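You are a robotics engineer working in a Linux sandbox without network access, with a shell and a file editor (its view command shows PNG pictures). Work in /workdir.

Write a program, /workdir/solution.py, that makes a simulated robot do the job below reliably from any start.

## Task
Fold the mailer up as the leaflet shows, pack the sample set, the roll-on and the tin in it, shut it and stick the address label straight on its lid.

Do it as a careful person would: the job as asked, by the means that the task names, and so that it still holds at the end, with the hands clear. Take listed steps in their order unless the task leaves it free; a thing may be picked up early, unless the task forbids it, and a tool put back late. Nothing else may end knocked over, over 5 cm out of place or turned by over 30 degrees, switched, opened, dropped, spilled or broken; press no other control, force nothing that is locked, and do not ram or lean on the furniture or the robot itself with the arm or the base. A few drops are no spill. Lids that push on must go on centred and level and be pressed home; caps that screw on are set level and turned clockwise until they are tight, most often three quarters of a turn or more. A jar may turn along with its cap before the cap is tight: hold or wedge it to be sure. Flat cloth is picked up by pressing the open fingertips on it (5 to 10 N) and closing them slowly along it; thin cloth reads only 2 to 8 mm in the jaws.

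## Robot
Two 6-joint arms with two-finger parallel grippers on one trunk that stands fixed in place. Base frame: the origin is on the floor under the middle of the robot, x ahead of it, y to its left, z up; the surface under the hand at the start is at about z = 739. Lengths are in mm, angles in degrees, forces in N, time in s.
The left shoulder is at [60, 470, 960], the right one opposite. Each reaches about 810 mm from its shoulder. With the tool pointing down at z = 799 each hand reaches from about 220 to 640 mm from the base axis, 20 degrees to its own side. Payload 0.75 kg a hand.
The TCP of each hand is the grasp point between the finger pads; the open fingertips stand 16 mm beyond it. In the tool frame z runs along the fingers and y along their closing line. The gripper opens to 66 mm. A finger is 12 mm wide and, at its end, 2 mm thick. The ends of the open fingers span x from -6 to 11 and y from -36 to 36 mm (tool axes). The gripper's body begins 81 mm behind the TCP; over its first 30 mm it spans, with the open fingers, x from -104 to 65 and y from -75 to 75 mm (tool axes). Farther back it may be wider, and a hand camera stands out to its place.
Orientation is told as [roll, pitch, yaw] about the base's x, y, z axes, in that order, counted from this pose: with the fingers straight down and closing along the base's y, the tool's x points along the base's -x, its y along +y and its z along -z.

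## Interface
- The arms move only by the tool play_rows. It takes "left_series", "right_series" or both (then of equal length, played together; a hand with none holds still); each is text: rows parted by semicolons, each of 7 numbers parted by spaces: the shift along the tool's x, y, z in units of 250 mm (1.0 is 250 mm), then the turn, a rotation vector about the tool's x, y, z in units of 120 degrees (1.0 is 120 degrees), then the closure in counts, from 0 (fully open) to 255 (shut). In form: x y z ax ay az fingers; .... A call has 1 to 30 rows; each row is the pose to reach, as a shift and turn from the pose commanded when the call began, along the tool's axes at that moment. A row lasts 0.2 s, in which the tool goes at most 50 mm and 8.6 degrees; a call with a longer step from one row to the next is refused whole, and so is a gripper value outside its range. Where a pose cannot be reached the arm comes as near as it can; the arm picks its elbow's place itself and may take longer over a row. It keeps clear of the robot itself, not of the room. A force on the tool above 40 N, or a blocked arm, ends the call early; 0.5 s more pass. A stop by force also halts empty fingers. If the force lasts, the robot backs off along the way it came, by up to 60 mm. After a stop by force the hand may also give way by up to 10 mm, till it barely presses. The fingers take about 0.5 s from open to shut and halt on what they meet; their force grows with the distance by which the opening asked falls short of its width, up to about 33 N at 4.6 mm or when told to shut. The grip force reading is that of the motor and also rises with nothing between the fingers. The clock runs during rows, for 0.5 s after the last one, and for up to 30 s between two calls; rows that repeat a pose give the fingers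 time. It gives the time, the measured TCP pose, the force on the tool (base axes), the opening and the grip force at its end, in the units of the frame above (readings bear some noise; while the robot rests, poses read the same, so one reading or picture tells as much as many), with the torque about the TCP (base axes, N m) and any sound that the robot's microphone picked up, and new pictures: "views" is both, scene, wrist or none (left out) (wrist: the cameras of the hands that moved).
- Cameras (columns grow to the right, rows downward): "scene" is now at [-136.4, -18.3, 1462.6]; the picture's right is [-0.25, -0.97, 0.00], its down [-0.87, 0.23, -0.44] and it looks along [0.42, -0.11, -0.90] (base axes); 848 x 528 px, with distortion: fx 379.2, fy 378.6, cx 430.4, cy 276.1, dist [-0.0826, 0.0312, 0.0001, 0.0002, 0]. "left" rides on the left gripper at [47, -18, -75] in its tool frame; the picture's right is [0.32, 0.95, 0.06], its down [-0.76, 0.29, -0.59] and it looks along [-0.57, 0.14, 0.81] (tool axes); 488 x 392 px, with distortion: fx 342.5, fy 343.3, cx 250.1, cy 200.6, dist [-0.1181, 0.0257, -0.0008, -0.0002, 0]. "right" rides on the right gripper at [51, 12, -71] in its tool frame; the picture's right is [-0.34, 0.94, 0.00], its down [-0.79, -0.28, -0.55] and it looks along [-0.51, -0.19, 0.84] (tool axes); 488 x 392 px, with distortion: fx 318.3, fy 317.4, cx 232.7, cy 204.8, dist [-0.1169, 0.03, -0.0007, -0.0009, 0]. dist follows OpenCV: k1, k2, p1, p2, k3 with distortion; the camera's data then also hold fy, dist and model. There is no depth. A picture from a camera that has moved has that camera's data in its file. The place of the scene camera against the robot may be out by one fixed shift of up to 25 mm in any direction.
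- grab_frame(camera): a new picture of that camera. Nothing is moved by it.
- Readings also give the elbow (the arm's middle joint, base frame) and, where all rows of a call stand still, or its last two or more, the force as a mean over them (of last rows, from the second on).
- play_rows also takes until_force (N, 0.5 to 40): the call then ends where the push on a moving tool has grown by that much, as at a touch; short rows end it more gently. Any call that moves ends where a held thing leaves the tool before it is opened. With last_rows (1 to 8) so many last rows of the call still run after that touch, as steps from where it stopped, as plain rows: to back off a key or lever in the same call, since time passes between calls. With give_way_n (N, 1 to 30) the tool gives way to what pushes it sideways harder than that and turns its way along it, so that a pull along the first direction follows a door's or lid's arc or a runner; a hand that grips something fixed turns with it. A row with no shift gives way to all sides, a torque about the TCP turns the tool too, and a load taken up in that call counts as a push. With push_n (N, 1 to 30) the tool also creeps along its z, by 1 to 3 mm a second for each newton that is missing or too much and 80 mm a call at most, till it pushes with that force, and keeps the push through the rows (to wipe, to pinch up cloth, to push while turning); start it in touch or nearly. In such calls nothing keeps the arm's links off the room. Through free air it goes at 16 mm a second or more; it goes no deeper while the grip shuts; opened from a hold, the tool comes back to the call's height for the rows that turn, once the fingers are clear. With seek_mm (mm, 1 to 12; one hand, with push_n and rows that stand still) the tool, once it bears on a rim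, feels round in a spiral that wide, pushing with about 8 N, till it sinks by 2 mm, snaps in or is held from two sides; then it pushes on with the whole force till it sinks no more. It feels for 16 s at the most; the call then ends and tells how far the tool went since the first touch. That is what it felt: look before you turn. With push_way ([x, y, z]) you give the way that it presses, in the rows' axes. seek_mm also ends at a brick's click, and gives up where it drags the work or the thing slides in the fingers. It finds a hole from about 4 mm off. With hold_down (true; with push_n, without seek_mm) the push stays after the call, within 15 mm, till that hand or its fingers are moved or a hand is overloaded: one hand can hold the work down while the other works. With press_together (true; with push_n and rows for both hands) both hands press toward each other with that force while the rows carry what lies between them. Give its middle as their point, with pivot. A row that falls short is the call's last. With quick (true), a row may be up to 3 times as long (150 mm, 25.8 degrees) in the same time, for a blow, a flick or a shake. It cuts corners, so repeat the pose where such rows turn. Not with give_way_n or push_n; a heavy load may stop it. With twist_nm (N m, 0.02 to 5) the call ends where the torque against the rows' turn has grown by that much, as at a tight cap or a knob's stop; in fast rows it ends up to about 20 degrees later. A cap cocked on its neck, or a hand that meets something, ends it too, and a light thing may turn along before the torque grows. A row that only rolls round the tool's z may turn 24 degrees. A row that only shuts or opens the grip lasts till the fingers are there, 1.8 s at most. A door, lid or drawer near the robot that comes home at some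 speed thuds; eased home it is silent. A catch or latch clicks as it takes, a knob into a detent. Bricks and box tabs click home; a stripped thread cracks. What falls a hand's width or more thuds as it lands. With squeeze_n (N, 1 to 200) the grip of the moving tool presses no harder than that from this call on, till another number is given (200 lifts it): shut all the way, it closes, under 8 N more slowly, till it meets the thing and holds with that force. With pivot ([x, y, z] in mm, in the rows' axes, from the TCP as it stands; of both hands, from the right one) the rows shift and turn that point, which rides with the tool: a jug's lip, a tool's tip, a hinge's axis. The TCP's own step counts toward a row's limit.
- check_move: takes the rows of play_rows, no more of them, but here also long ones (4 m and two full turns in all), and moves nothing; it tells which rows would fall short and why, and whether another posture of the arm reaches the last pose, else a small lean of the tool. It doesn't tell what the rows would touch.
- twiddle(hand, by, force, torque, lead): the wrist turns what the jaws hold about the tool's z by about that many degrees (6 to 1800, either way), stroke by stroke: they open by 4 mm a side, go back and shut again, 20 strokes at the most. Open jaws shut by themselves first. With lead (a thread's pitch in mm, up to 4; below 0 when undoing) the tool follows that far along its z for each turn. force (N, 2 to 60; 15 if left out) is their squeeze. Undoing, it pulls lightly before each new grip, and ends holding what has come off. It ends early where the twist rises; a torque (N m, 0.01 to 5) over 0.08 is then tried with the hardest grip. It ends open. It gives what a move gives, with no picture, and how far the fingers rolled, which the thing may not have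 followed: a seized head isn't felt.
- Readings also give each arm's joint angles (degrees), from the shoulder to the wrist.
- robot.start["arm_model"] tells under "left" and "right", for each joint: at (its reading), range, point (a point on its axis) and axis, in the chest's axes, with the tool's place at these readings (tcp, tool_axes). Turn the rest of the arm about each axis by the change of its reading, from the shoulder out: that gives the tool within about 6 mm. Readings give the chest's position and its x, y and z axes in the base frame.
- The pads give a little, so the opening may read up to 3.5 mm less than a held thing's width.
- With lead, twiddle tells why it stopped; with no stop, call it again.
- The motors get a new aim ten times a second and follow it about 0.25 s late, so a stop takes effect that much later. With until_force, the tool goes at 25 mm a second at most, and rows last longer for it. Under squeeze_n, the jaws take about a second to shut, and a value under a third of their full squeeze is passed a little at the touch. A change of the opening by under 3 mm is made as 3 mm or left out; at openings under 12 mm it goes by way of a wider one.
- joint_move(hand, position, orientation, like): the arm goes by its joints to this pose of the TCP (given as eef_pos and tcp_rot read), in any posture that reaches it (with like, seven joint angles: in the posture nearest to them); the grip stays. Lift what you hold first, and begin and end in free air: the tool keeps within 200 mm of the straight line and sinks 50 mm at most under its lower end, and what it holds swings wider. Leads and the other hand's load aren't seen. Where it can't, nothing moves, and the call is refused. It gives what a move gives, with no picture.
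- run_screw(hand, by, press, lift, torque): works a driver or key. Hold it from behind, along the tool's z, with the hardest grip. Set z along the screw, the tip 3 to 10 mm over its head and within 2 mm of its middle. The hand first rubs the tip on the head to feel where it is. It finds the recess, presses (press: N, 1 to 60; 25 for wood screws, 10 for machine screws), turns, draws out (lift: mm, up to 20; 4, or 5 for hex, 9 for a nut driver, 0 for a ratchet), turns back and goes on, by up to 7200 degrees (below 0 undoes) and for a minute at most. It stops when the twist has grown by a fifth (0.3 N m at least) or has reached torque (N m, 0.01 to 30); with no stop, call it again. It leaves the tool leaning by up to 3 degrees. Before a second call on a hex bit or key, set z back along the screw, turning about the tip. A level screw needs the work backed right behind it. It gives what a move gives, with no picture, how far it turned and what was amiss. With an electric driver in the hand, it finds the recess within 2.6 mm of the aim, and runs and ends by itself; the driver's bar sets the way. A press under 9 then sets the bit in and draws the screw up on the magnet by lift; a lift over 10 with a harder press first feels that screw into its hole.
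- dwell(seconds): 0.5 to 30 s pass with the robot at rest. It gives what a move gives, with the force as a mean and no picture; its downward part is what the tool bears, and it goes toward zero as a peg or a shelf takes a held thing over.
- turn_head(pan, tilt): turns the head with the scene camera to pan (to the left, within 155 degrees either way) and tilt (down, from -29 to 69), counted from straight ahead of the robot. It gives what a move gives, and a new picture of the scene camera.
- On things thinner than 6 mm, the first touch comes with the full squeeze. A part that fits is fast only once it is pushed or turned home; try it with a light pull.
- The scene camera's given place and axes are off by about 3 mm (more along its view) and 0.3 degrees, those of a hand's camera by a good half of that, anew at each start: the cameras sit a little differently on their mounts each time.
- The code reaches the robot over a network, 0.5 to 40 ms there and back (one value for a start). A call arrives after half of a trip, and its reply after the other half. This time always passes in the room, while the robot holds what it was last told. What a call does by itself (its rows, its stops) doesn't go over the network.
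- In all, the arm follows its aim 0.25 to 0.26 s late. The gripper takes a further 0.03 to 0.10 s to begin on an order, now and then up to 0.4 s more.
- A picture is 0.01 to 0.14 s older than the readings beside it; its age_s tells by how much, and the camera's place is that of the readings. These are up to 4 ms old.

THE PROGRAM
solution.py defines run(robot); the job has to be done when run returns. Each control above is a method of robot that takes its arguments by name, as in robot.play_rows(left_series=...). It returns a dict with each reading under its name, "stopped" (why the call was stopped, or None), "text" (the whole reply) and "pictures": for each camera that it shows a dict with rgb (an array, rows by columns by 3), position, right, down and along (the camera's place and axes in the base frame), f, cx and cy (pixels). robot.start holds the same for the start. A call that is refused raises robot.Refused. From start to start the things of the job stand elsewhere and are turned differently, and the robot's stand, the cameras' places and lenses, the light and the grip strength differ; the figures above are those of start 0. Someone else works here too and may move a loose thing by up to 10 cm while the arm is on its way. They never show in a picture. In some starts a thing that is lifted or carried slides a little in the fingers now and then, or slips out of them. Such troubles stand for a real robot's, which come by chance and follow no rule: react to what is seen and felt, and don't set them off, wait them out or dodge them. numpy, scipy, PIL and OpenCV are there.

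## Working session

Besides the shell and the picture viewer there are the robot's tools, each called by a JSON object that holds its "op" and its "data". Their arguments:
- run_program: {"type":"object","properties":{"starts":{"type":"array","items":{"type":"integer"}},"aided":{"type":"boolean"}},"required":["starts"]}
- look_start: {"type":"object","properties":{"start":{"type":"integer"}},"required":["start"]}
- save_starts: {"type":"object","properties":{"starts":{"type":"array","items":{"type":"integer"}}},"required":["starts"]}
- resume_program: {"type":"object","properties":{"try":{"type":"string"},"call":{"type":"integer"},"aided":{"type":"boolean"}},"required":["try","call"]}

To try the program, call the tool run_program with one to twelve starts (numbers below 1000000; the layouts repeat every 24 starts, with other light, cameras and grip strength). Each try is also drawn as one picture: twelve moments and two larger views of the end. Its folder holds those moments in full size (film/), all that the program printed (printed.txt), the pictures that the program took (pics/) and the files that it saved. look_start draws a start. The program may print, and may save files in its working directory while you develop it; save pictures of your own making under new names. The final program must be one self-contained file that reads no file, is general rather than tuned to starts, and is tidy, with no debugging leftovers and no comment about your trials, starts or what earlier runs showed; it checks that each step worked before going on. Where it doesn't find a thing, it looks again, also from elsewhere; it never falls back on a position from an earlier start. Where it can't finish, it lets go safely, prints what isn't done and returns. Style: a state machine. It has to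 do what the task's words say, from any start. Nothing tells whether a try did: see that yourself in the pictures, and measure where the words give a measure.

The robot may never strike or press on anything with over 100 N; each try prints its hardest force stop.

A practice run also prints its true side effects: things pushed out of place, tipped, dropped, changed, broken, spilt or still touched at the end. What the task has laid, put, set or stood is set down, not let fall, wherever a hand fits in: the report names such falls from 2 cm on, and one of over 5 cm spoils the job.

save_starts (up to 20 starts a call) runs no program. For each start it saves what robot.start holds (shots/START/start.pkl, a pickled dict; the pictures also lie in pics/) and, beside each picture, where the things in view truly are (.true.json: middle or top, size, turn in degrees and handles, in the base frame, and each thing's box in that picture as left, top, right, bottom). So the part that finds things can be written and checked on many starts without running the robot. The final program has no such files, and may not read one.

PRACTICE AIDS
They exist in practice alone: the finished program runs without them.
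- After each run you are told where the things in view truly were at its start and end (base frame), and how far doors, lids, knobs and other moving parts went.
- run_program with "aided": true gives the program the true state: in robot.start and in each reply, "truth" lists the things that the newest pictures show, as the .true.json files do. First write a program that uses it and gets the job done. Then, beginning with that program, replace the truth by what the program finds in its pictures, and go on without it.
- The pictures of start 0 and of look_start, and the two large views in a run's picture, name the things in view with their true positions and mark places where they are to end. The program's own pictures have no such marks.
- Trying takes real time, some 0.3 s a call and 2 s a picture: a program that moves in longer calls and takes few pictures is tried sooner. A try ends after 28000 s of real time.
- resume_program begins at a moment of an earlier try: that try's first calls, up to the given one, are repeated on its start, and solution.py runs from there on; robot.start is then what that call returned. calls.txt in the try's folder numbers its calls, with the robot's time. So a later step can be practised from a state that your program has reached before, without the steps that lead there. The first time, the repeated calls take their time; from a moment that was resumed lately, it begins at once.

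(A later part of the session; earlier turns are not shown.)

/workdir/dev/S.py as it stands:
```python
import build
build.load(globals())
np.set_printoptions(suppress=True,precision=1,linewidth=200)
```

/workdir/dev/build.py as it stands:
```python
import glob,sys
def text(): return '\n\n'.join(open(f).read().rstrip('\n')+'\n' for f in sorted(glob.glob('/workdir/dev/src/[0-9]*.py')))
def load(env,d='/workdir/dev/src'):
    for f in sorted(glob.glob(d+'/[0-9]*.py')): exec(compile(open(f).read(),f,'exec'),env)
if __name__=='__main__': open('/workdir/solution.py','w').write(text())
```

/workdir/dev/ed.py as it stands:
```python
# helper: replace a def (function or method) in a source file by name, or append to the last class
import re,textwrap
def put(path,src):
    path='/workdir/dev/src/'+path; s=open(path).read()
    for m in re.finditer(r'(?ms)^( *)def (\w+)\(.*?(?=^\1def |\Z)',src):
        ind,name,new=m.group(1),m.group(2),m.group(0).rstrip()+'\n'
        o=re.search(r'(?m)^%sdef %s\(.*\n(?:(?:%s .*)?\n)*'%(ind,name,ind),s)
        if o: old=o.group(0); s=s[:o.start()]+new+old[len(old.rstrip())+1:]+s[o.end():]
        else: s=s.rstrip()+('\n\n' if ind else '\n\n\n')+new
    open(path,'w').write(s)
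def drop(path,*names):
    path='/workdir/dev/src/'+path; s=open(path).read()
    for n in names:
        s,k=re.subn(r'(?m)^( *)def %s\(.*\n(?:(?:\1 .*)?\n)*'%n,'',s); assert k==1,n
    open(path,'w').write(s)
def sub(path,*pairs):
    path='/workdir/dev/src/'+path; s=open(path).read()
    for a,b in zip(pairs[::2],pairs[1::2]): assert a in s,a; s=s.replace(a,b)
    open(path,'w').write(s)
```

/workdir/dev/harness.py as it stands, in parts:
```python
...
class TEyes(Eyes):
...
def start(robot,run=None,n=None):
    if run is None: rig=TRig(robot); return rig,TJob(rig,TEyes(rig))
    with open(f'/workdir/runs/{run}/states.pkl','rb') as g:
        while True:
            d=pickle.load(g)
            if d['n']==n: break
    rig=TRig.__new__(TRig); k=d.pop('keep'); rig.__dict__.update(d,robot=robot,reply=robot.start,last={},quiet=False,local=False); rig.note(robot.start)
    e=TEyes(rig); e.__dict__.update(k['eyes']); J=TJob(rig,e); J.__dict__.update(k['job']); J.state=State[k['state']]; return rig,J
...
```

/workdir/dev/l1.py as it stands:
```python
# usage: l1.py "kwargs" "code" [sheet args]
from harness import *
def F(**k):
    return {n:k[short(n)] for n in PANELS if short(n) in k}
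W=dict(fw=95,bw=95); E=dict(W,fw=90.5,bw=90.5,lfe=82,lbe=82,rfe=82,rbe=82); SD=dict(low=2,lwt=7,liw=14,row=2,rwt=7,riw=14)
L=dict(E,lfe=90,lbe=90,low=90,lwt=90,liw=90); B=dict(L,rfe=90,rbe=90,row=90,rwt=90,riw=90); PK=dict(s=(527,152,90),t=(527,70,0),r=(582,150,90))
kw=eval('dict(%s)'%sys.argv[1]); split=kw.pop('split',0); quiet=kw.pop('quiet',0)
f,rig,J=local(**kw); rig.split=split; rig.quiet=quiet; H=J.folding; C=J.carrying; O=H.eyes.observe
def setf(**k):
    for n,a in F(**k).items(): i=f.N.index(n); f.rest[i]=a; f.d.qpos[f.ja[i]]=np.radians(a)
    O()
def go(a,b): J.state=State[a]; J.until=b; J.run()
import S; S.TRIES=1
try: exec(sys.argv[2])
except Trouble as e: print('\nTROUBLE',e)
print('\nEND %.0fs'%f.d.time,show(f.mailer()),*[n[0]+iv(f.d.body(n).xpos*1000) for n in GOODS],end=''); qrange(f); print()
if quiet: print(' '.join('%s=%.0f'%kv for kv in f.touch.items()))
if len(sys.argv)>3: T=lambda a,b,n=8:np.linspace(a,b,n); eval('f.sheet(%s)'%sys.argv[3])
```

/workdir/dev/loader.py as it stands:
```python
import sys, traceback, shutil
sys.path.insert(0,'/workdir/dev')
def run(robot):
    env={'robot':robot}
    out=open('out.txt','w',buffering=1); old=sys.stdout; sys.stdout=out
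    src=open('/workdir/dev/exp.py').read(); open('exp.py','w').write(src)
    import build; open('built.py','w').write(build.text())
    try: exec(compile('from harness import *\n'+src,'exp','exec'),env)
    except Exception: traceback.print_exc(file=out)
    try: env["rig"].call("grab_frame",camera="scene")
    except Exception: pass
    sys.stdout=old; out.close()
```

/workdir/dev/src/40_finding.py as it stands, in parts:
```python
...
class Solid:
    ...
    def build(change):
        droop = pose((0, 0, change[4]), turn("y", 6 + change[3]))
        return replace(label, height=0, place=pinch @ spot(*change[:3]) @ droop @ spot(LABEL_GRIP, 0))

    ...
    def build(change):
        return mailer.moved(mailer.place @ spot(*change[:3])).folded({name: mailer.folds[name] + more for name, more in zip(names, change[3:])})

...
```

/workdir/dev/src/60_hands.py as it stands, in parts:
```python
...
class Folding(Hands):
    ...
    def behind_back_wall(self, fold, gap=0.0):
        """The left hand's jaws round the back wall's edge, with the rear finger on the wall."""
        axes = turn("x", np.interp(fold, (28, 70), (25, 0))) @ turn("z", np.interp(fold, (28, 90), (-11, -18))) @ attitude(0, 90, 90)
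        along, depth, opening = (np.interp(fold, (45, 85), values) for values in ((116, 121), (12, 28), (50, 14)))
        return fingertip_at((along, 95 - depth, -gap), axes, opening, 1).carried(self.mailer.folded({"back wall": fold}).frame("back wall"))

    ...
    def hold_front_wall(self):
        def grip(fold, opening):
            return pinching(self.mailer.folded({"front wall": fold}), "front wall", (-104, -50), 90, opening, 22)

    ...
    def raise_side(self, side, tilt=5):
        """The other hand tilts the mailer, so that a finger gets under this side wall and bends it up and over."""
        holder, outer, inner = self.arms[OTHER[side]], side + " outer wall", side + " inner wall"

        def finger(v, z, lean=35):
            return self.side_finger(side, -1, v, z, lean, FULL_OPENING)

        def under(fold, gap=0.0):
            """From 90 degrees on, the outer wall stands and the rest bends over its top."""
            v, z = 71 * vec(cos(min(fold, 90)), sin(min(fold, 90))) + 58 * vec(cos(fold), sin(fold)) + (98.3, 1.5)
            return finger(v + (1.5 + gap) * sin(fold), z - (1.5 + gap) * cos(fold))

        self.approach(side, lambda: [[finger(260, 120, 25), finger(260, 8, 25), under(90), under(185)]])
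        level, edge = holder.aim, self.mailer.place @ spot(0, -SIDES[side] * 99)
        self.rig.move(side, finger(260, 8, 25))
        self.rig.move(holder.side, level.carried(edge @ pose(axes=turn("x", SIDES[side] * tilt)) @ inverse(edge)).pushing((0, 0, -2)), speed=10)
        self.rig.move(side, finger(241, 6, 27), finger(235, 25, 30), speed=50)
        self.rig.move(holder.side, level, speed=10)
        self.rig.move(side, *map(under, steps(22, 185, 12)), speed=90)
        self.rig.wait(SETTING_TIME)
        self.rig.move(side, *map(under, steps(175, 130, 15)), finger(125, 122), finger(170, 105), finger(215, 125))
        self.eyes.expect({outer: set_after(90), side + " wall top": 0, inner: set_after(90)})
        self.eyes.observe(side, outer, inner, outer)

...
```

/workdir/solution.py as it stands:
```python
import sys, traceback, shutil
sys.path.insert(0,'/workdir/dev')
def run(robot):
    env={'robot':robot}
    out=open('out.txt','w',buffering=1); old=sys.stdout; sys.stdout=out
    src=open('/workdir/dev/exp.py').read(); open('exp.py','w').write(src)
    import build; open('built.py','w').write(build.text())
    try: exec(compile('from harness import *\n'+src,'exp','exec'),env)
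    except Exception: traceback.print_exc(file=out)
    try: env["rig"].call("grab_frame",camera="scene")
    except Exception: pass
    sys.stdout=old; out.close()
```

```bash
cd /workdir/dev && sed -n '/ROLL_RIGHT_SIDE/,$p' /tmp/l8.txt | cut -c1-200 | tail -22; echo; echo; tail -12 /tmp/l4.txt | cut -c1-220; echo; tail -14 /tmp/l1.txt | cut -c1-220
```

```text
  156 329s latch_side:430 (384 -11 y1) low:1 lbe:6 | R.f+:row=35 R.f-:riw=37  [R lag 0,1,1 F 0,0,0 o16]
  157 330s latch_side:431 (384 -12 y1) fw:84 | L.f-:lbe=7  [R lag 0,1,1 F 0,0,0 o26]
  158 332s latch_side:434  |   [R lag -1,0,0 F 0,0,0 o26]
  159 334s latch_side:434 (385 -13 y1) | L.f+:llw=4 L.f-:lid=6 L.f-:llw=4 L.f-:lbe=3  [R lag -3,4,1 F 0,0,0 o26]
## 159 334s FOLD_LEFT_EARS 
  160 338s hold_front_wall:290  | L.f+:lid=8 L.f-:llw=2 L.f-:lbe=2  q 21,-8,120,22,57,-81
  161 339s hold_front_wall:290  |   [R lag 0,0,0 F 0,0,0 o26]
  162 341s hold_front_wall:291 (386 -7 y1 t2) bw:89 low:-1 | L.f+:lid=20 L.f+:llw=7 L.f-:lid=14 L.f-:llw=4 L.f-:lbe=5 R.f+:fw=45 R.f-:fw=50 L.d405:llw=7  [R lag -1,6,4 F -2,4,7 o4]
  163 342s bear_down:301 (387 -8 y1) bw:87 low:0 | L.d405:llw=49 L.f-:lbe=3  [R lag -2,0,-5 F -1,0,14 o5]
  164 343s release:100 (385 -5 y2) lid:-1 lbe:7 | L.d405:llw=34 L.f+:lid=9 L.f-:lid=6 L.f-:lbe=1  [L lag 4,3,1 F 0,2,-1 o19]
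  165 346s release:103 (372 8 y6) lid:0 low:-1 lbe:13 | L.f-:lbe=2  [L lag 0,0,0 F 0,0,0 o19]
  166 347s roll_in:320 (365 13 y7) fw:85 low:0 |   q 9,10,113,-128,-84,104
  167 349s roll_in:320 (360 17 y10) |   [L lag 0,0,-1 F 0,0,0 o0]FOLD_LEFT_EARS: the mailer is no longer as it was
#! recover
  168 350s release:100 (361 12 y10) fw:84 low:1 |   [L lag 0,0,-1 F 0,0,0 o16]
  169 353s release:103 (368 0 y11) low:0 |   [L lag -1,0,0 F 0,0,0 o16]#! recover
  170 354s release:100 (373 5 y9) |   [R lag 1,4,4 F 0,0,0 o21]
  171 357s release:103 fw:83 |   [R lag 0,0,0 F 0,0,0 o21]Not done: folding the mailer, packing the goods, shutting the lid, sticking the label on

END 357s (373 5 y9) fw:83 bw:87 lbe:13 row:90 rwt:90 riw:90 rfe:90 rbe:90 s277,316,0 r555,265,0 t535,193,0
 left [  -7.  -14.   67. -131.  -91. -158.] [ 55.  54. 148. 147.  80. 141.] min|j5| 21.0
 right [  10.  -14.   49. -174.  -84.  -84.] [ 71.  60. 134.  26.  81. 156.] min|j5| 22.0


  168 363s twist:343  |   [L lag 0,0,-1 F 0,0,0 o32]
  169 370s twist:344 (383 -28 y4) fw:90 lfe:37 | L.f+:lfe=41 L.f-:lfe=44 L.f-:fw=8 L.d405:R.d405=5  [L lag 10,5,4 F 4,-1,1 o-0]
  170 378s twist:345 (384 -34 y3) lfe:35 | L.f-:lfe=6 
  171 381s twist:348 (385 -30 y1) lfe:32 | L.f-:fw=7 L.f+:lfe=1  [L lag 0,0,1 F 0,0,0 o28]
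  172 383s twist:348 (381 -25 y2) |   [L lag 0,0,0 F 0,0,0 o28]FOLD_LEFT_EARS: the left front ear stands at 32 degrees
#! recover#! recover
  173 384s release:100 (382 -25 y2) fw:87 |   [R lag 0,0,0 F 0,0,0 o19]
  174 387s release:103  |   [R lag 0,0,0 F 0,0,0 o19]Not done: folding the mailer, packing the goods, shutting the lid, sticking the label on

END 387s (382 -25 y2) fw:87 bw:87 lfe:32 lbe:83 row:90 rwt:90 riw:90 rfe:90 rbe:90 s572,235,0 r490,268,0 t538,144,0
 left [  -6.  -11.   62. -128.  -84. -159.] [ 62.  53. 141. 149.  82. 154.] min|j5| 18.0
 right [  10.  -14.   55. -174.  -83.  -87.] [ 71.  58. 133.  26.  81. 156.] min|j5| 20.0

  175 390s raise_side:379 (376 -26 y2) fw:91 |   [L lag 0,0,0 F 0,0,0 o66]
  176 391s raise_side:380 (381 -19 y0 t7) fw:88 low:-2 lwt:-1 liw:-1 | L.f+:liw=1  [R lag -1,-3,-4 F 0,0,-1 o3]
  177 393s raise_side:381 (382 -21 y0 t7) low:1 lwt:1 liw:1 | L.f+:liw=2 L.f-:liw=1  [L lag 1,2,0 F 0,1,0 o66]
  178 394s raise_side:382 (378 -21 y0) fw:91 low:8 lwt:6 liw:7 | L.f-:liw=2  [R lag -4,-5,-9 F 1,1,12 o3]
  179 398s raise_side:383 (387 -30 y-1) low:90 lwt:22 liw:53 lfe:90 lbe:90 | L.f-:liw=2 L.f+:R.d405=40  STOPPED force [L lag 0,0,0 F -7,50,28 o65]ROLL_LEFT_SIDE: the move was stopped: force
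#! recover
  180 399s release:100 (387 -27 y-1) low:87 lwt:20 liw:66 lbe:89 | L.f+:R.d405=6  [L lag 0,2,-5 F -2,6,4 o66]
  181 402s release:103 (381 -20 y1) fw:90 low:47 lwt:4 liw:33 lfe:89 lbe:85 | L.f+:R.d405=28  [L lag -2,2,-9 F 0,0,0 o66]#! recover
  182 403s release:100 fw:87 |   [R lag 0,0,0 F 0,0,0 o19]
  183 406s release:103  |   [R lag 0,0,0 F 0,0,0 o19]Not done: folding the mailer, packing the goods, shutting the lid, sticking the label on

END 406s (381 -20 y1) fw:87 bw:87 low:47 lwt:4 liw:33 lfe:89 lbe:85 row:90 rwt:90 riw:90 rfe:90 rbe:90 s529,309,0 r546,180,0 t230,226,0
 left [  -6.  -14.   69. -155.  -84. -158.] [ 62.  54. 134. 147.  83. 153.] min|j5| 16.0
 right [  13.  -14.   54. -174.  -83.  -85.] [ 71.  60. 133.  38.  85. 156.] min|j5| 21.0
```

```bash
cd /workdir/dev && sed -n '/FOLD_RIGHT_EARS/,/twist:344/p' /tmp/l4.txt | cut -c1-170 | sed -n '6,14p'; sed -n '/ROLL_RIGHT_SIDE/,/twist:344/p' /tmp/l4.txt | cut -c1-190 | grep -v '|   \[\||   q'
```

```text
  95 186s release:100 lwt:0 |   [L lag 0,0,0 F 0,0,0 o66]
  96 189s release:103 low:1 |   [L lag 0,0,0 F 0,0,0 o66]
  97 191s hold_back_wall:264 (397 35 y0) |   q -6,2,132,-109,-77,101
  98 193s hold_back_wall:264  |   [L lag 0,0,-1 F 0,0,0 o50]
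  99 195s hold_back_wall:266  | L.f+:llw=0  [L lag 0,0,-1 F 0,0,0 o50]
  100 198s hold_back_wall:267 bw:91 lid:0 lbe:0 | L.f+:llw=14 L.f+:bw=25 L.f-:lbe=10 R.rail:lid=5 L.f+:lid=12 L.f+:lbe=6 L.f-:bw=21 L.f-:lid=8 L.f-:llw=9  [L lag 1,3,-2 F
  101 198s bear_down:301 lbe:1 | L.f+:llw=8 L.f+:lbe=3 L.f-:lbe=6  [L lag 0,0,0 F 4,-9,7 o3]
  102 200s release:100 row:0 |   [R lag 0,0,1 F 0,0,0 o-0]
  103 203s release:103 (396 36 y0) |   [R lag 0,0,1 F 0,0,0 o-0]
## 118 254s ROLL_RIGHT_SIDE 
  123 262s raise_side:381 (402 60 y1 t2) bw:90 row:2 rwt:3 riw:4 | L.f-:lid=12 R.f+:riw=3  [R lag 3,-5,-1 F 0,-2,0 o66]
  124 263s raise_side:382 (401 59 y1 t2) low:-1 row:5 rwt:6 riw:8 | L.d405:llw=20 L.f+:lid=14  [L lag 2,6,2 F 1,3,10 o3]
  125 268s raise_side:383 (402 59 y1 t2) row:90 rwt:28 riw:76 rfe:90 rbe:90 | R.f+:riw=5  [R lag 0,0,0 F 0,-1,1 o66]
  126 276s raise_side:384 (402 60 y1 t2) llw:6 rwt:26 riw:79 | L.d405:llw=16 L.f-:lid=11 L.f-:lbe=0 R.f+:riw=1 L.f-:llw=1 
  127 279s raise_side:385 row:49 rwt:10 riw:42 rfe:88 rbe:87 | L.f-:llw=3 L.f-:lbe=0 L.f-:lid=3  [R lag 0,0,0 F 0,0,0 o66]
  128 280s roll_side:400  | L.f+:lid=8 L.f-:lid=0 L.f-:llw=2  [R lag -1,-1,-1 F 0,0,0 o-0]
  129 285s roll_side:401 (401 59 y1 t2) row:87 rwt:74 riw:47 rfe:89 rbe:90 | L.d405:llw=35 L.f+:lid=29 L.f-:llw=6 L.f-:lid=9 R.f-:riw=16 R.f+:row=15  [R lag 0,1,-3 F 7,1,16 o55]
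  130 293s roll_side:402 (401 57 y1 t3) fw:85 bw:91 rwt:76 | L.f+:lid=17 R.f+:row=8 
  131 296s roll_side:403 (401 58 y1 t3) fw:86 bw:90 row:89 rwt:78 riw:71 | R.f+:row=22 R.f-:riw=44  [R lag 0,-3,-6 F 1,0,-1 o24]
  132 299s drag:123 (386 -15 y0 t2) fw:85 row:88 rwt:60 riw:89 | R.f+:row=7 R.f-:riw=5  [L lag 3,2,1 F 2,2,6 o3] [R lag 2,-6,-4 F 1,0,3 o23]
  133 300s bear_down:301 (386 -16 y1 t2) bw:89 lid:1 rwt:59 riw:90 | L.f+:lid=11 L.f-:lid=8 L.f-:llw=10 L.f-:lbe=0  [L lag 0,0,-1 F 2,-2,7 o3]
  134 302s roll_side:408 (382 -13 y0) fw:86 bw:88 lid:0 llw:4 row:90 rwt:90 rfe:91 | L.f+:lid=19 L.f-:lid=16 R.f+:row=21 R.f-:riw=20 click [R lag -3,-4,-7 F -2,-3,3 o11]
  135 304s latch_side:419 (383 -13 y0) fw:87 | L.d405:llw=6 R.f+:row=12  [R lag 0,0,-1 F -1,-2,1 o38]
  136 306s latch_side:420 (384 -16 y1) rfe:90 | L.d405:llw=53 R.f+:row=37 R.f-:riw=36  [R lag 1,-2,-2 F 1,2,-3 o9]
  137 310s latch_side:421 (384 -16 y0) bw:89 | L.f-:lid=12 
  138 311s latch_side:422 (384 -16 y1) bw:88 | L.f-:lid=7 R.f+:row=3  [R lag 1,-1,0 F 0,-1,-1 o16]
  139 312s latch_side:424 (385 -15 y0) bw:89 llw:5 | R.f+:row=18 L.f-:lid=11 R.f-:riw=15  [R lag 2,-2,0 F 1,-1,0 o10]
  140 312s latch_side:426 (385 -15 y1) | L.f+:lid=9  [R lag 1,0,0 F 1,1,28 o10]
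  141 313s latch_side:426  | L.f-:lid=3  [R lag 0,0,-2 F -2,1,27 o10]
  142 314s latch_side:430 (385 -14 y1) bw:88 | L.d405:llw=7 L.f+:bw=23 L.f+:lid=22 L.f-:lid=11 R.f+:row=34 R.f-:riw=33 L.f-:llw=3  [R lag 0,0,1 F 0,0,0 o16]
  143 315s latch_side:424 (384 -14 y0) llw:4 | R.f+:row=11 R.f-:riw=9  [R lag 0,-1,1 F -1,-2,2 o10]
  144 316s latch_side:426  | L.f-:lid=22 L.f-:lbe=3 R.f+:row=17 R.f-:riw=16  [R lag -1,0,-4 F 1,2,20 o10]
  145 317s latch_side:426 (383 -15 y1) | L.f-:lid=13  [R lag -2,-1,-10 F 2,4,19 o10]
  146 318s latch_side:430  | L.f+:bw=12 L.f-:lbe=2 R.f+:row=35 R.f-:riw=34  [R lag 0,1,0 F 0,0,0 o16]
  147 318s latch_side:424 (384 -15 y1) bw:89 | L.d405:llw=25 L.f+:bw=23 L.f-:lid=9 L.f-:lbe=2 R.f+:row=8 R.f-:riw=8  [R lag 0,-2,-1 F 1,-1,-2 o10]
  148 319s latch_side:426 (383 -16 y1) bw:88 | L.f-:lbe=3 R.f+:row=16 R.f-:riw=17  [R lag -1,-1,-7 F 1,4,13 o10]
  149 320s latch_side:426 (383 -17 y1) low:0 | R.f+:row=11  [R lag -3,-1,-14 F 1,5,13 o10]
  150 321s latch_side:430  | L.f-:lid=9 L.f-:lbe=3 R.f+:row=34 R.f-:riw=34  [R lag 0,1,0 F 0,0,0 o16]
  151 322s latch_side:431 (384 -17 y1) | L.d405:llw=43  [R lag 0,1,0 F 0,0,0 o26]
  152 323s latch_side:434  | L.d405:llw=31 L.f+:lid=15 L.f-:llw=4 L.f-:lbe=1 L.f-:lid=2  [R lag -1,0,0 F 0,0,0 o26]
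  153 325s latch_side:434  | L.f-:lbe=1  [R lag -3,4,1 F 0,0,0 o26]
## 153 325s FOLD_LEFT_EARS 
  154 329s hold_front_wall:290  | L.f+:lid=22 L.f-:lid=7 L.f-:lbe=3  q 20,-7,119,23,60,-82
  156 333s hold_front_wall:291 fw:89 | L.f-:lid=1 R.f+:fw=39 R.f-:fw=35  [R lag 0,0,-1 F -4,0,-1 o3]
  157 333s bear_down:301 (384 -18 y1) fw:90 lid:1 low:1 llw:3 | L.f-:lid=7  [R lag 0,-1,0 F -4,-7,36 o3]
  158 334s release:100 (384 -20 y1) bw:87 lid:0 low:0 lbe:13 llw:0 | L.f-:bw=19  [L lag 1,0,1 F 0,0,0 o19]
  163 346s roll_in:322 (383 -19 y0) fw:90 lid:-1 lbe:140 llw:2 | L.f-:lbe=2 L.d405:llw=8 L.f+:bw=4  [L lag 7,3,4 F 1,5,1 o20]
  164 354s roll_in:323 (384 -19 y0) low:-1 lbe:138 | L.f-:lbe=2 
  165 356s roll_in:324 (378 -13 y2) fw:89 lid:0 low:0 lbe:83 llw:0 | L.d405:llw=4 L.f-:lbe=3  [L lag 0,0,0 F 0,0,0 o57]
  169 370s twist:344 (383 -28 y4) fw:90 lfe:37 | L.f+:lfe=41 L.f-:lfe=44 L.f-:fw=8 L.d405:R.d405=5  [L lag 10,5,4 F 4,-1,1 o-0]
```

```bash
cd /workdir/dev && ./show 058_start4 292 330 150 | grep -v '^#'; grep -n "def hold_front_wall" -A14 ../runs/058_start4/built.py
```

```text
  293 506s hold_front_wall:435 (392 -8 y0) q 22,-5,118,21,57,-81
  294 508s hold_front_wall:435  [R lag -1,-1,2 F -4,-4,1 o25]
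  298 512s hold_front_wall:436 (393 -9 y1) fw:89 lbe:8 [R lag 2,-1,0 F -3,-3,0 o2]
  299 512s keep_hold:440  [R lag 0,0,0 F 7,10,16 o2]
  300 514s release:87 lbe:15 [L lag 2,0,2 F 2,-1,-4 o18]
  301 516s release:89  [L lag -2,0,-1 F 5,-1,-2 o18]
  302 518s roll_in:285 (393 -10 y1) q 8,10,114,-128,-87,99
  303 520s roll_in:285 lbe:14 [L lag -5,1,-1 F -8,2,2 o4]
  307 523s roll_in:286  [L lag -5,-3,-3 F 0,0,2 o8]
  308 529s roll_in:287 (393 -12 y0 t2) fw:90 lbe:150 llw:3 [L lag 1,0,-2 F -4,3,3 o20]
  309 537s roll_in:288 
  310 539s roll_in:289 lbe:84 llw:1 [L lag 3,4,-3 F 5,-2,-4 o57]
  314 544s roll_in:289 (393 -13 y0) lid:1 [L lag -1,3,0 F 4,-1,-2 o57]
  315 548s twist:308  q 40,8,100,-9,79,139
  316 550s twist:308 (392 -13 y0) [L lag -1,-1,1 F -4,6,0 o32]
  320 559s twist:309 (392 -13 y0 t2) lid:0 lfe:141
  321 560s twist:309 (392 -13 y0 t4) low:1 lfe:145 [L lag 4,2,1 F 4,-5,-5 o3]
  322 569s twist:310 
  323 572s twist:313 (390 -12 y1) lfe:86 [L lag -1,-4,1 F 1,-1,-4 o28]
  327 577s twist:313  [L lag 1,1,1 F 3,-3,0 o28]
  328 580s raise_side:339  q 24,-8,122,-154,-55,12
  329 582s raise_side:339  [L lag 0,2,-1 F 1,0,2 o66]
1472:    def hold_front_wall(self):
1473-        def grip(fold, opening):
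1474-            return pinching(self.mailer.folded({"front wall": fold}), "front wall", (-107, -50), 90, opening, 22)
1475-
1476-        def plan():
1477-            near = grip(self.mailer.folds["front wall"], 26)
1478-            return [near.withdrawn(90), near], [grip(89, 12), grip(89, 0), grip(89, 0)]
1479-
1480-        near, shut = self.approach("right", plan)
1481-        self.rig.move("right", *near, *shut)
1482-        self.keep_hold("right")
1483-
1484-    def keep_hold(self, side):
1485-        self.rig.move(side, Way(self.arms[side].pose).pushing((0, 0, -HOLDING_FORCE[side])))
1486-        self.arms[side].hold = Hold.GRIP
```

```bash
cd /workdir/dev && cat > e_.py <<'E'
from ed import *
g='60_hands.py'
sub(g,'(-104, -50), 90, opening, 22)','(-104, -50), -90, opening, 22)','(28, 90), (-11, -18)','(28, 90), (-11, -15)','((116, 121), (12, 28), (50, 14))','((116, 121), (12, 25), (50, 14))')
E
python3 e_.py; for k in 4 8; do (python3 l1.py "k=$k,place=(395,40,0),folds=F(fw=86,bw=42,lbe=20,lfe=-10,rfe=-10),items=PK" "go('FOLD_RIGHT_EARS','PEEL_LABEL')" > /tmp/l$k.txt 2>&1 &) ; done; sleep 5; while pgrep -f l1.py >/dev/null; do sleep 3; done; ./ov /tmp/l[48].txt
```

```text
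== /tmp/l4.txt
0 FOLD_RIGHT_EARS;27 ROLL_RIGHT_SIDE;ROLL_RIGHT_SIDE: the move was stopped: force;Not done: folding the mailer, packing the goods, shutting the lid, sticking the label on;END 145s (385 -13 y0) fw:87 bw:87 lbe:12 row:90 rwt:90 riw:90 rfe:91 rbe:90 s527,152,0 r582,150,0 t527,70,0;
== /tmp/l8.txt
0 FOLD_RIGHT_EARS;27 ROLL_RIGHT_SIDE;62 FOLD_LEFT_EARS;FOLD_LEFT_EARS: the left front ear stands at 39 degrees;Not done: folding the mailer, packing the goods, shutting the lid, sticking the label on;END 209s (386 -16 y1) fw:87 bw:87 lfe:39 lbe:83 row:90 rwt:90 riw:90 rfe:90 rbe:90 s527,152,0 r582,150,0 t527,70,0;
```

```bash
cd /workdir/dev && grep -a -B3 'STOPPED' /tmp/l4.txt | cut -c1-200; sed -n '/FOLD_LEFT_EARS/,/twist:348/p' /tmp/l8.txt | cut -c1-190 | grep -v '|   \[\||   q'; python3 l1.py "k=8,split=3,place=(385,-10,0),folds=F(fw=89,bw=89,lbe=84,lfe=-8,rfe=90,rbe=90,row=90,rwt=90,riw=90),items=PK" "J.hold_front_wall(); H.twist_front_ear('left',155)" | cut -c1-170 | grep -v '|   \[\||   q'
```

```text
  54 135s latch_side:426  | R.f-:riw=22  [R lag -2,0,-11 F 2,5,17 o10]
  55 136s latch_side:430 low:0 | L.f+:lid=10 L.f-:lid=10 R.f+:row=34 R.f-:riw=34  [R lag 0,0,0 F 0,0,0 o16]
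  56 137s latch_side:424  | R.f+:row=7 R.f-:riw=8  [R lag 0,0,0 F 1,1,-1 o10]
  57 137s latch_side:426 low:1 | L.f-:lid=15 R.f+:row=33 R.f-:riw=22  STOPPED force [R lag 0,0,0 F 1,-11,54 o10]ROLL_RIGHT_SIDE: the move was stopped: force
## 62 144s FOLD_LEFT_EARS 
  65 152s hold_front_wall:291 fw:89 low:1 rfe:90 | L.f+:lid=14 L.f-:lid=15 R.f-:fw=35 R.f+:fw=38 L.d405:llw=3  [R lag 1,0,-1 F 2,2,0 o3]
  66 153s bear_down:301 (386 -18 y0) fw:90 bw:88 lbe:7 | L.rail2:llw=4  [R lag 1,-3,0 F -7,-13,40 o3]
  72 166s roll_in:322 (395 -23 y-5) fw:91 lid:-2 low:-1 lbe:140 llw:2 | L.f-:lbe=3 L.d405:llw=9 L.f+:bw=5  [L lag 14,14,-1 F 0,8,1 o20]
  73 174s roll_in:323 lbe:139 llw:1 | L.f+:bw=2 L.f-:lbe=2 
  74 176s roll_in:324 (384 -12 y1) fw:89 lid:0 low:0 lbe:83 llw:0 | L.d405:llw=5 L.f-:lbe=3  [L lag 0,0,0 F 0,0,0 o57]
  78 191s twist:344 (390 -30 y1) low:1 lfe:47 | L.f+:lfe=43 L.f-:lfe=44 L.f-:fw=4 
  80 200s twist:345 (388 -19 y1) fw:89 low:0 |  
  81 203s twist:348 (387 -16 y1) lfe:39 | L.f-:fw=9 L.f+:lfe=4  [L lag 0,0,1 F 0,0,0 o28]
#! recover#! recover

END 209s (386 -16 y1) fw:87 bw:87 lfe:39 lbe:83 row:90 rwt:90 riw:90 rfe:90 rbe:90 s527,152,0 r582,150,0 t527,70,0
 left [  -7.   -6.   73.  -20.   38. -152.] [ 62.  52. 133. 106.  84. 155.] min|j5| 38.0
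 right [  10.   -8.   53. -174.  -83.  -65.] [ 62.  58. 129.  27.  83. 154.] min|j5| 21.0

  4 6s hold_front_wall:291 (383 -7 y0) low:-1 | R.f+:fw=39 R.f-:fw=37  [R lag -2,2,0 F 1,0,0 o3]
  8 13s twist:344 (379 -0 y1) | L.f+:lfe=40 L.f-:lfe=44  [L lag 0,1,-3 F -2,0,1 o3]
  12 17s twist:344 (378 -14 y3) fw:91 lfe:68 | L.f+:lfe=14  [L lag 1,-12,16 F -3,-1,15 o-0]
  13 18s twist:344 (379 -18 y3) lfe:73 | L.f-:lfe=11  [L lag 1,-11,15 F -3,-1,14 o-0]
  14 19s twist:344 (383 -17 y1) fw:90 low:1 lfe:39 | L.d405:tf=9  [L lag 5,1,7 F 0,0,0 o-0]
  16 21s twist:344 (383 -12 y0) fw:89 | L.f-:fw=3  [L lag 5,2,3 F 0,0,0 o-0]
  18 30s twist:345 (377 -2 y2) fw:88 | L.f-:fw=2 
  19 31s twist:348  | L.f-:fw=1  [L lag 0,0,3 F 0,0,0 o-0]
  22 35s twist:348 (377 -11 y3) fw:90 lfe:38 | L.d405:tf=0 L.f+:lfe=5  [L lag 1,0,0 F 0,0,0 o28]
END 38s (379 -14 y3) fw:89 bw:89 low:2 lfe:39 lbe:84 row:90 rwt:90 riw:90 rfe:90 rbe:90 s527,152,0 r582,150,0 t527,70,0
 left [ 40.  -6.  77. -21.  36.  -8.] [ 61.  35. 115.   0.  82. 155.] min|j5| 36.0
 right [20. -7. 95.  0. 31. 40.] [ 52.  31. 118.  26.  80. 125.] min|j5| 31.0
```

```bash
cd /workdir/dev && (python3 l1.py "k=8,place=(385,-10,0),folds=F(fw=89,bw=89,lbe=84,lfe=84,rfe=90,rbe=90,row=90,rwt=90,riw=90),items=PK" "go('ROLL_LEFT_SIDE','PACK')" > /tmp/l8.txt 2>&1 &); python3 l1.py "k=8,place=(375,-6,0),folds=B,items=dict(s=(560,235,90),t=(276,283,0),r=(490,268,125))" "S.fit_held_label=lambda *a:Fit(0,vec(2,3,8),0,1); go('PACK','DONE')" > /tmp/l4.txt 2>&1; ./ov /tmp/l[48].txt; grep -a 'd405\|rail\|cam' /tmp/l[48].txt | cut -c1-200 | head; python3 -c "
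import build; open('/tmp/b.py','w').write(build.text())"; python3 -m pyflakes /tmp/b.py
```

```text
== /tmp/l4.txt
0 PACK;PACK: the right arm has no posture for [691.  50.  62.];Not done: packing the goods, shutting the lid, sticking the label on;END 5s (631 -6 y179 t97) lid:6 tf:90 s560,235,0 r490,268,0 t276,283,0;
== /tmp/l8.txt
python3.13: No module named pyflakes
```

```bash
cd /workdir/dev && python3 l1.py "k=8,place=(375,-6,0),folds=F(**B),items=dict(s=(560,235,90),t=(276,283,0),r=(490,268,125))" "S.fit_held_label=lambda *a:Fit(0,vec(2,3,8),0,1); LocalEyes.search=lambda s,so,*a:so if so.rim==Cue.PAPER else s.seek(next(n for n,g in GOODS.items() if g.rim==so.rim),so); go('PACK','PEEL_LABEL'); J.labelling.peel(); go('STICK_LABEL','DONE')" > /tmp/l4.txt 2>&1; ./ov /tmp/l[48].txt; grep -a 'd405\|rail\|cam' /tmp/l[48].txt | cut -c1-200 | head
```

```text
== /tmp/l4.txt
0 PACK;20 PACK;38 PACK;54 FOLD_LID_FLAPS;96 SHUT;SHUT: the lid stands at 53 degrees;Not done: shutting the lid, sticking the label on;112 STICK_LABEL;121 SMOOTH_LABEL;SMOOTH_LABEL: the lid stands at 50 degrees;Not done: sticking the label on;END 271s (353 3 y-2) fw:91 bw:91 lid:50 tf:55 low:90 lwt:90 liw:90 lfe:90 lbe:90 llw:94 row:90 rwt:90 riw:90 rfe:90 rbe:90 rlw:89 s345,-2,3 r351,-45,3 t345,51,3;
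== /tmp/l8.txt
0 ROLL_LEFT_SIDE;ROLL_LEFT_SIDE: the left outer wall stands at 0 degrees;Not done: folding the mailer, packing the goods, shutting the lid, sticking the label on;END 38s (382 -6 y0) fw:89 bw:89 lfe:84 lbe:84 row:90 rwt:90 riw:90 rfe:90 rbe:90 s527,152,0 r582,150,0 t527,70,0;
```

```bash
cd /workdir/dev && cut -c1-170 /tmp/l8.txt | sed -n '5,16p'; grep -a 'shut_lid' /tmp/l4.txt | cut -c1-190; ./show 058_start4 328 345 150 | grep -v '^#'; grep -n "def raise_side" -A22 ../runs/058_start4/built.py
```

```text
  3 6s hold_front_wall:291 (383 -8 y0) | R.f+:fw=41 R.f-:fw=38  [R lag -2,2,1 F 2,0,4 o3]
  4 6s bear_down:301 (382 -6 y0) |   [R lag -1,1,0 F 3,0,28 o3]
  5 10s raise_side:377 (380 -2 y1) fw:88 |   q 24,-8,120,-154,-53,12
  6 11s raise_side:377 (379 -1 y1) |   [L lag 0,0,-1 F 0,0,0 o66]
  7 12s raise_side:379  |   [L lag -1,0,-1 F 0,0,0 o66]
  8 13s raise_side:380 (382 -10 y0 t4) fw:89 low:-1 |   [R lag 0,-1,0 F 1,1,2 o3]
  9 15s raise_side:381 (382 -11 y0 t4) | L.f-:liw=1  [L lag 0,0,0 F 0,0,0 o66]
  10 16s raise_side:382 (381 -10 y1) fw:90 low:0 |   [R lag -1,-3,0 F 0,-7,21 o3]
  11 21s raise_side:383 (382 -7 y0) fw:89 |   [L lag -1,0,-1 F 0,0,0 o66]
  12 29s raise_side:384 (378 -7 y2) fw:90 |  
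  13 32s raise_side:385 (380 -10 y3) fw:89 |   [L lag 0,0,0 F 0,0,0 o66]ROLL_LEFT_SIDE: the left outer wall stands at 0 degrees
#! recover
  97 207s shut_lid:466  |   q 12,-4,123,-134,-62,78
  98 209s shut_lid:466  |   [R lag 0,0,-1 F 0,0,0 o43]
  99 210s shut_lid:467 (391 4 y2) |   [R lag 0,0,-1 F 0,0,0 o43]
  100 217s shut_lid:468 (399 7 y4) bw:87 lid:83 llw:95 rlw:90 | L.f-:low=22 L.f-:lwt=18 R.f+:tf=3 R.f-:lid=29 L.f+:lwt=2 
  101 218s shut_lid:468 (399 8 y4) lid:84 rlw:91 | L.f-:lwt=12  [R lag 9,1,12 F -15,-16,29 o66]
  102 226s shut_lid:469 (399 5 y4) bw:91 lid:87 tf:49 rlw:95 | L.f+:lwt=5 R.f+:tf=0 
  103 227s shut_lid:471 (398 4 y4) lid:53 tf:56 llw:94 rlw:89 | R.f-:lid=12  [R lag 0,0,1 F 0,0,0 o66]
  104 229s shut_lid:471 (397 4 y4) lid:50 tf:55 |   [R lag 0,0,0 F 0,0,0 o66]SHUT: the lid stands at 53 degrees
  328 580s raise_side:339  q 24,-8,122,-154,-55,12
  329 582s raise_side:339  [L lag 0,2,-1 F 1,0,2 o66]
  333 585s raise_side:341  [L lag 0,0,-2 F 1,-1,2 o66]
  334 586s raise_side:342 (394 -13 y0 t4) [R lag 0,-2,-1 F 4,4,-3 o2]
  335 588s raise_side:343 (395 -14 y0 t4) low:3 lwt:2 liw:1 [L lag 2,3,-3 F 4,-2,-4 o66]
  336 589s raise_side:344 (394 -15 y0) low:9 lwt:4 liw:4 [R lag 0,-5,-1 F -3,-6,19 o2]
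  337 592s raise_side:345 low:82 lwt:6 lfe:89 [L lag 0,1,0 F -4,4,1 o66]
  338 594s raise_side:346 lwt:5
  339 597s raise_side:347 bw:89 liw:1 [L lag -2,-2,3 F 0,0,-4 o66]
  343 602s roll_side:360 low:41 lwt:2 [L lag -1,0,0 F -3,1,3 o0]
  344 608s roll_side:361 low:89 lwt:98 liw:13 lfe:90 lbe:90 [L lag 8,2,-2 F 8,4,20 o56]
  345 616s roll_side:362 low:90 lwt:99
1375:    def raise_side(self, side, tilt=5):
1376-        """The other hand tilts the mailer, so that a finger gets under this side wall and bends it up for good."""
1377-        holder = self.arms[OTHER[side]]
1378-
1379-        def plan():
1380-            path = [self.side_finger(side, -1, *key, FULL_OPENING) for key in
1381-                    ((260, 8, 25), (240, 9, 27), (232, 25, 30), (212, 52, 35), (180, 80, 35), (140, 98, 35), (105, 100, 35))]
1382-            return [path[0].raised(100), path[0]], path
1383-
1384-        down, path = self.approach(side, plan)
1385-        level, edge = holder.aim, self.mailer.place @ spot(0, -SIDES[side] * 99)
1386-        self.rig.move(side, *down)
1387-        self.rig.move(holder.side, level.carried(edge @ pose(axes=turn("x", SIDES[side] * tilt)) @ inverse(edge)).pushing((0, 0, -2)), speed=10)
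1388-        self.rig.move(side, *path[:3], speed=50)
1389-        self.rig.move(holder.side, level, speed=10)
1390-        self.rig.move(side, *path[3:], speed=90)
1391-        self.rig.wait(SETTING_TIME / 4)
1392-        self.rig.move(side, *path[-2:2:-1], path[3].shifted((0, SIDES[side] * 45, 10)), down[0].raised(30))
1393-        self.eyes.expect({side + " outer wall": 25, side + " wall top": 4, side + " inner wall": 30})
1394-        self.eyes.observe(side, side + " outer wall", side + " inner wall")
1395-
1396-    def roll_side(self, side, goal, steep=69):
1397-        """Rolls a raised side wall up over the ears, creases its top and rolls on; half way, the mailer is slid to the goal."""
```

```bash
cd /workdir/dev && python3 - <<'E'
from ed import *
sub('60_hands.py','finger(241, 6, 27), finger(235, 25, 30)','finger(241, 5, 27), finger(234, 12, 28), finger(228, 28, 30)')
E
cat > exp.py <<'E'
import S; S.TRIES=3; TEyes.cheat=False
rig,J=start(robot); J.run()
E
cp loader.py ../solution.py
```

```text
(no output)
```

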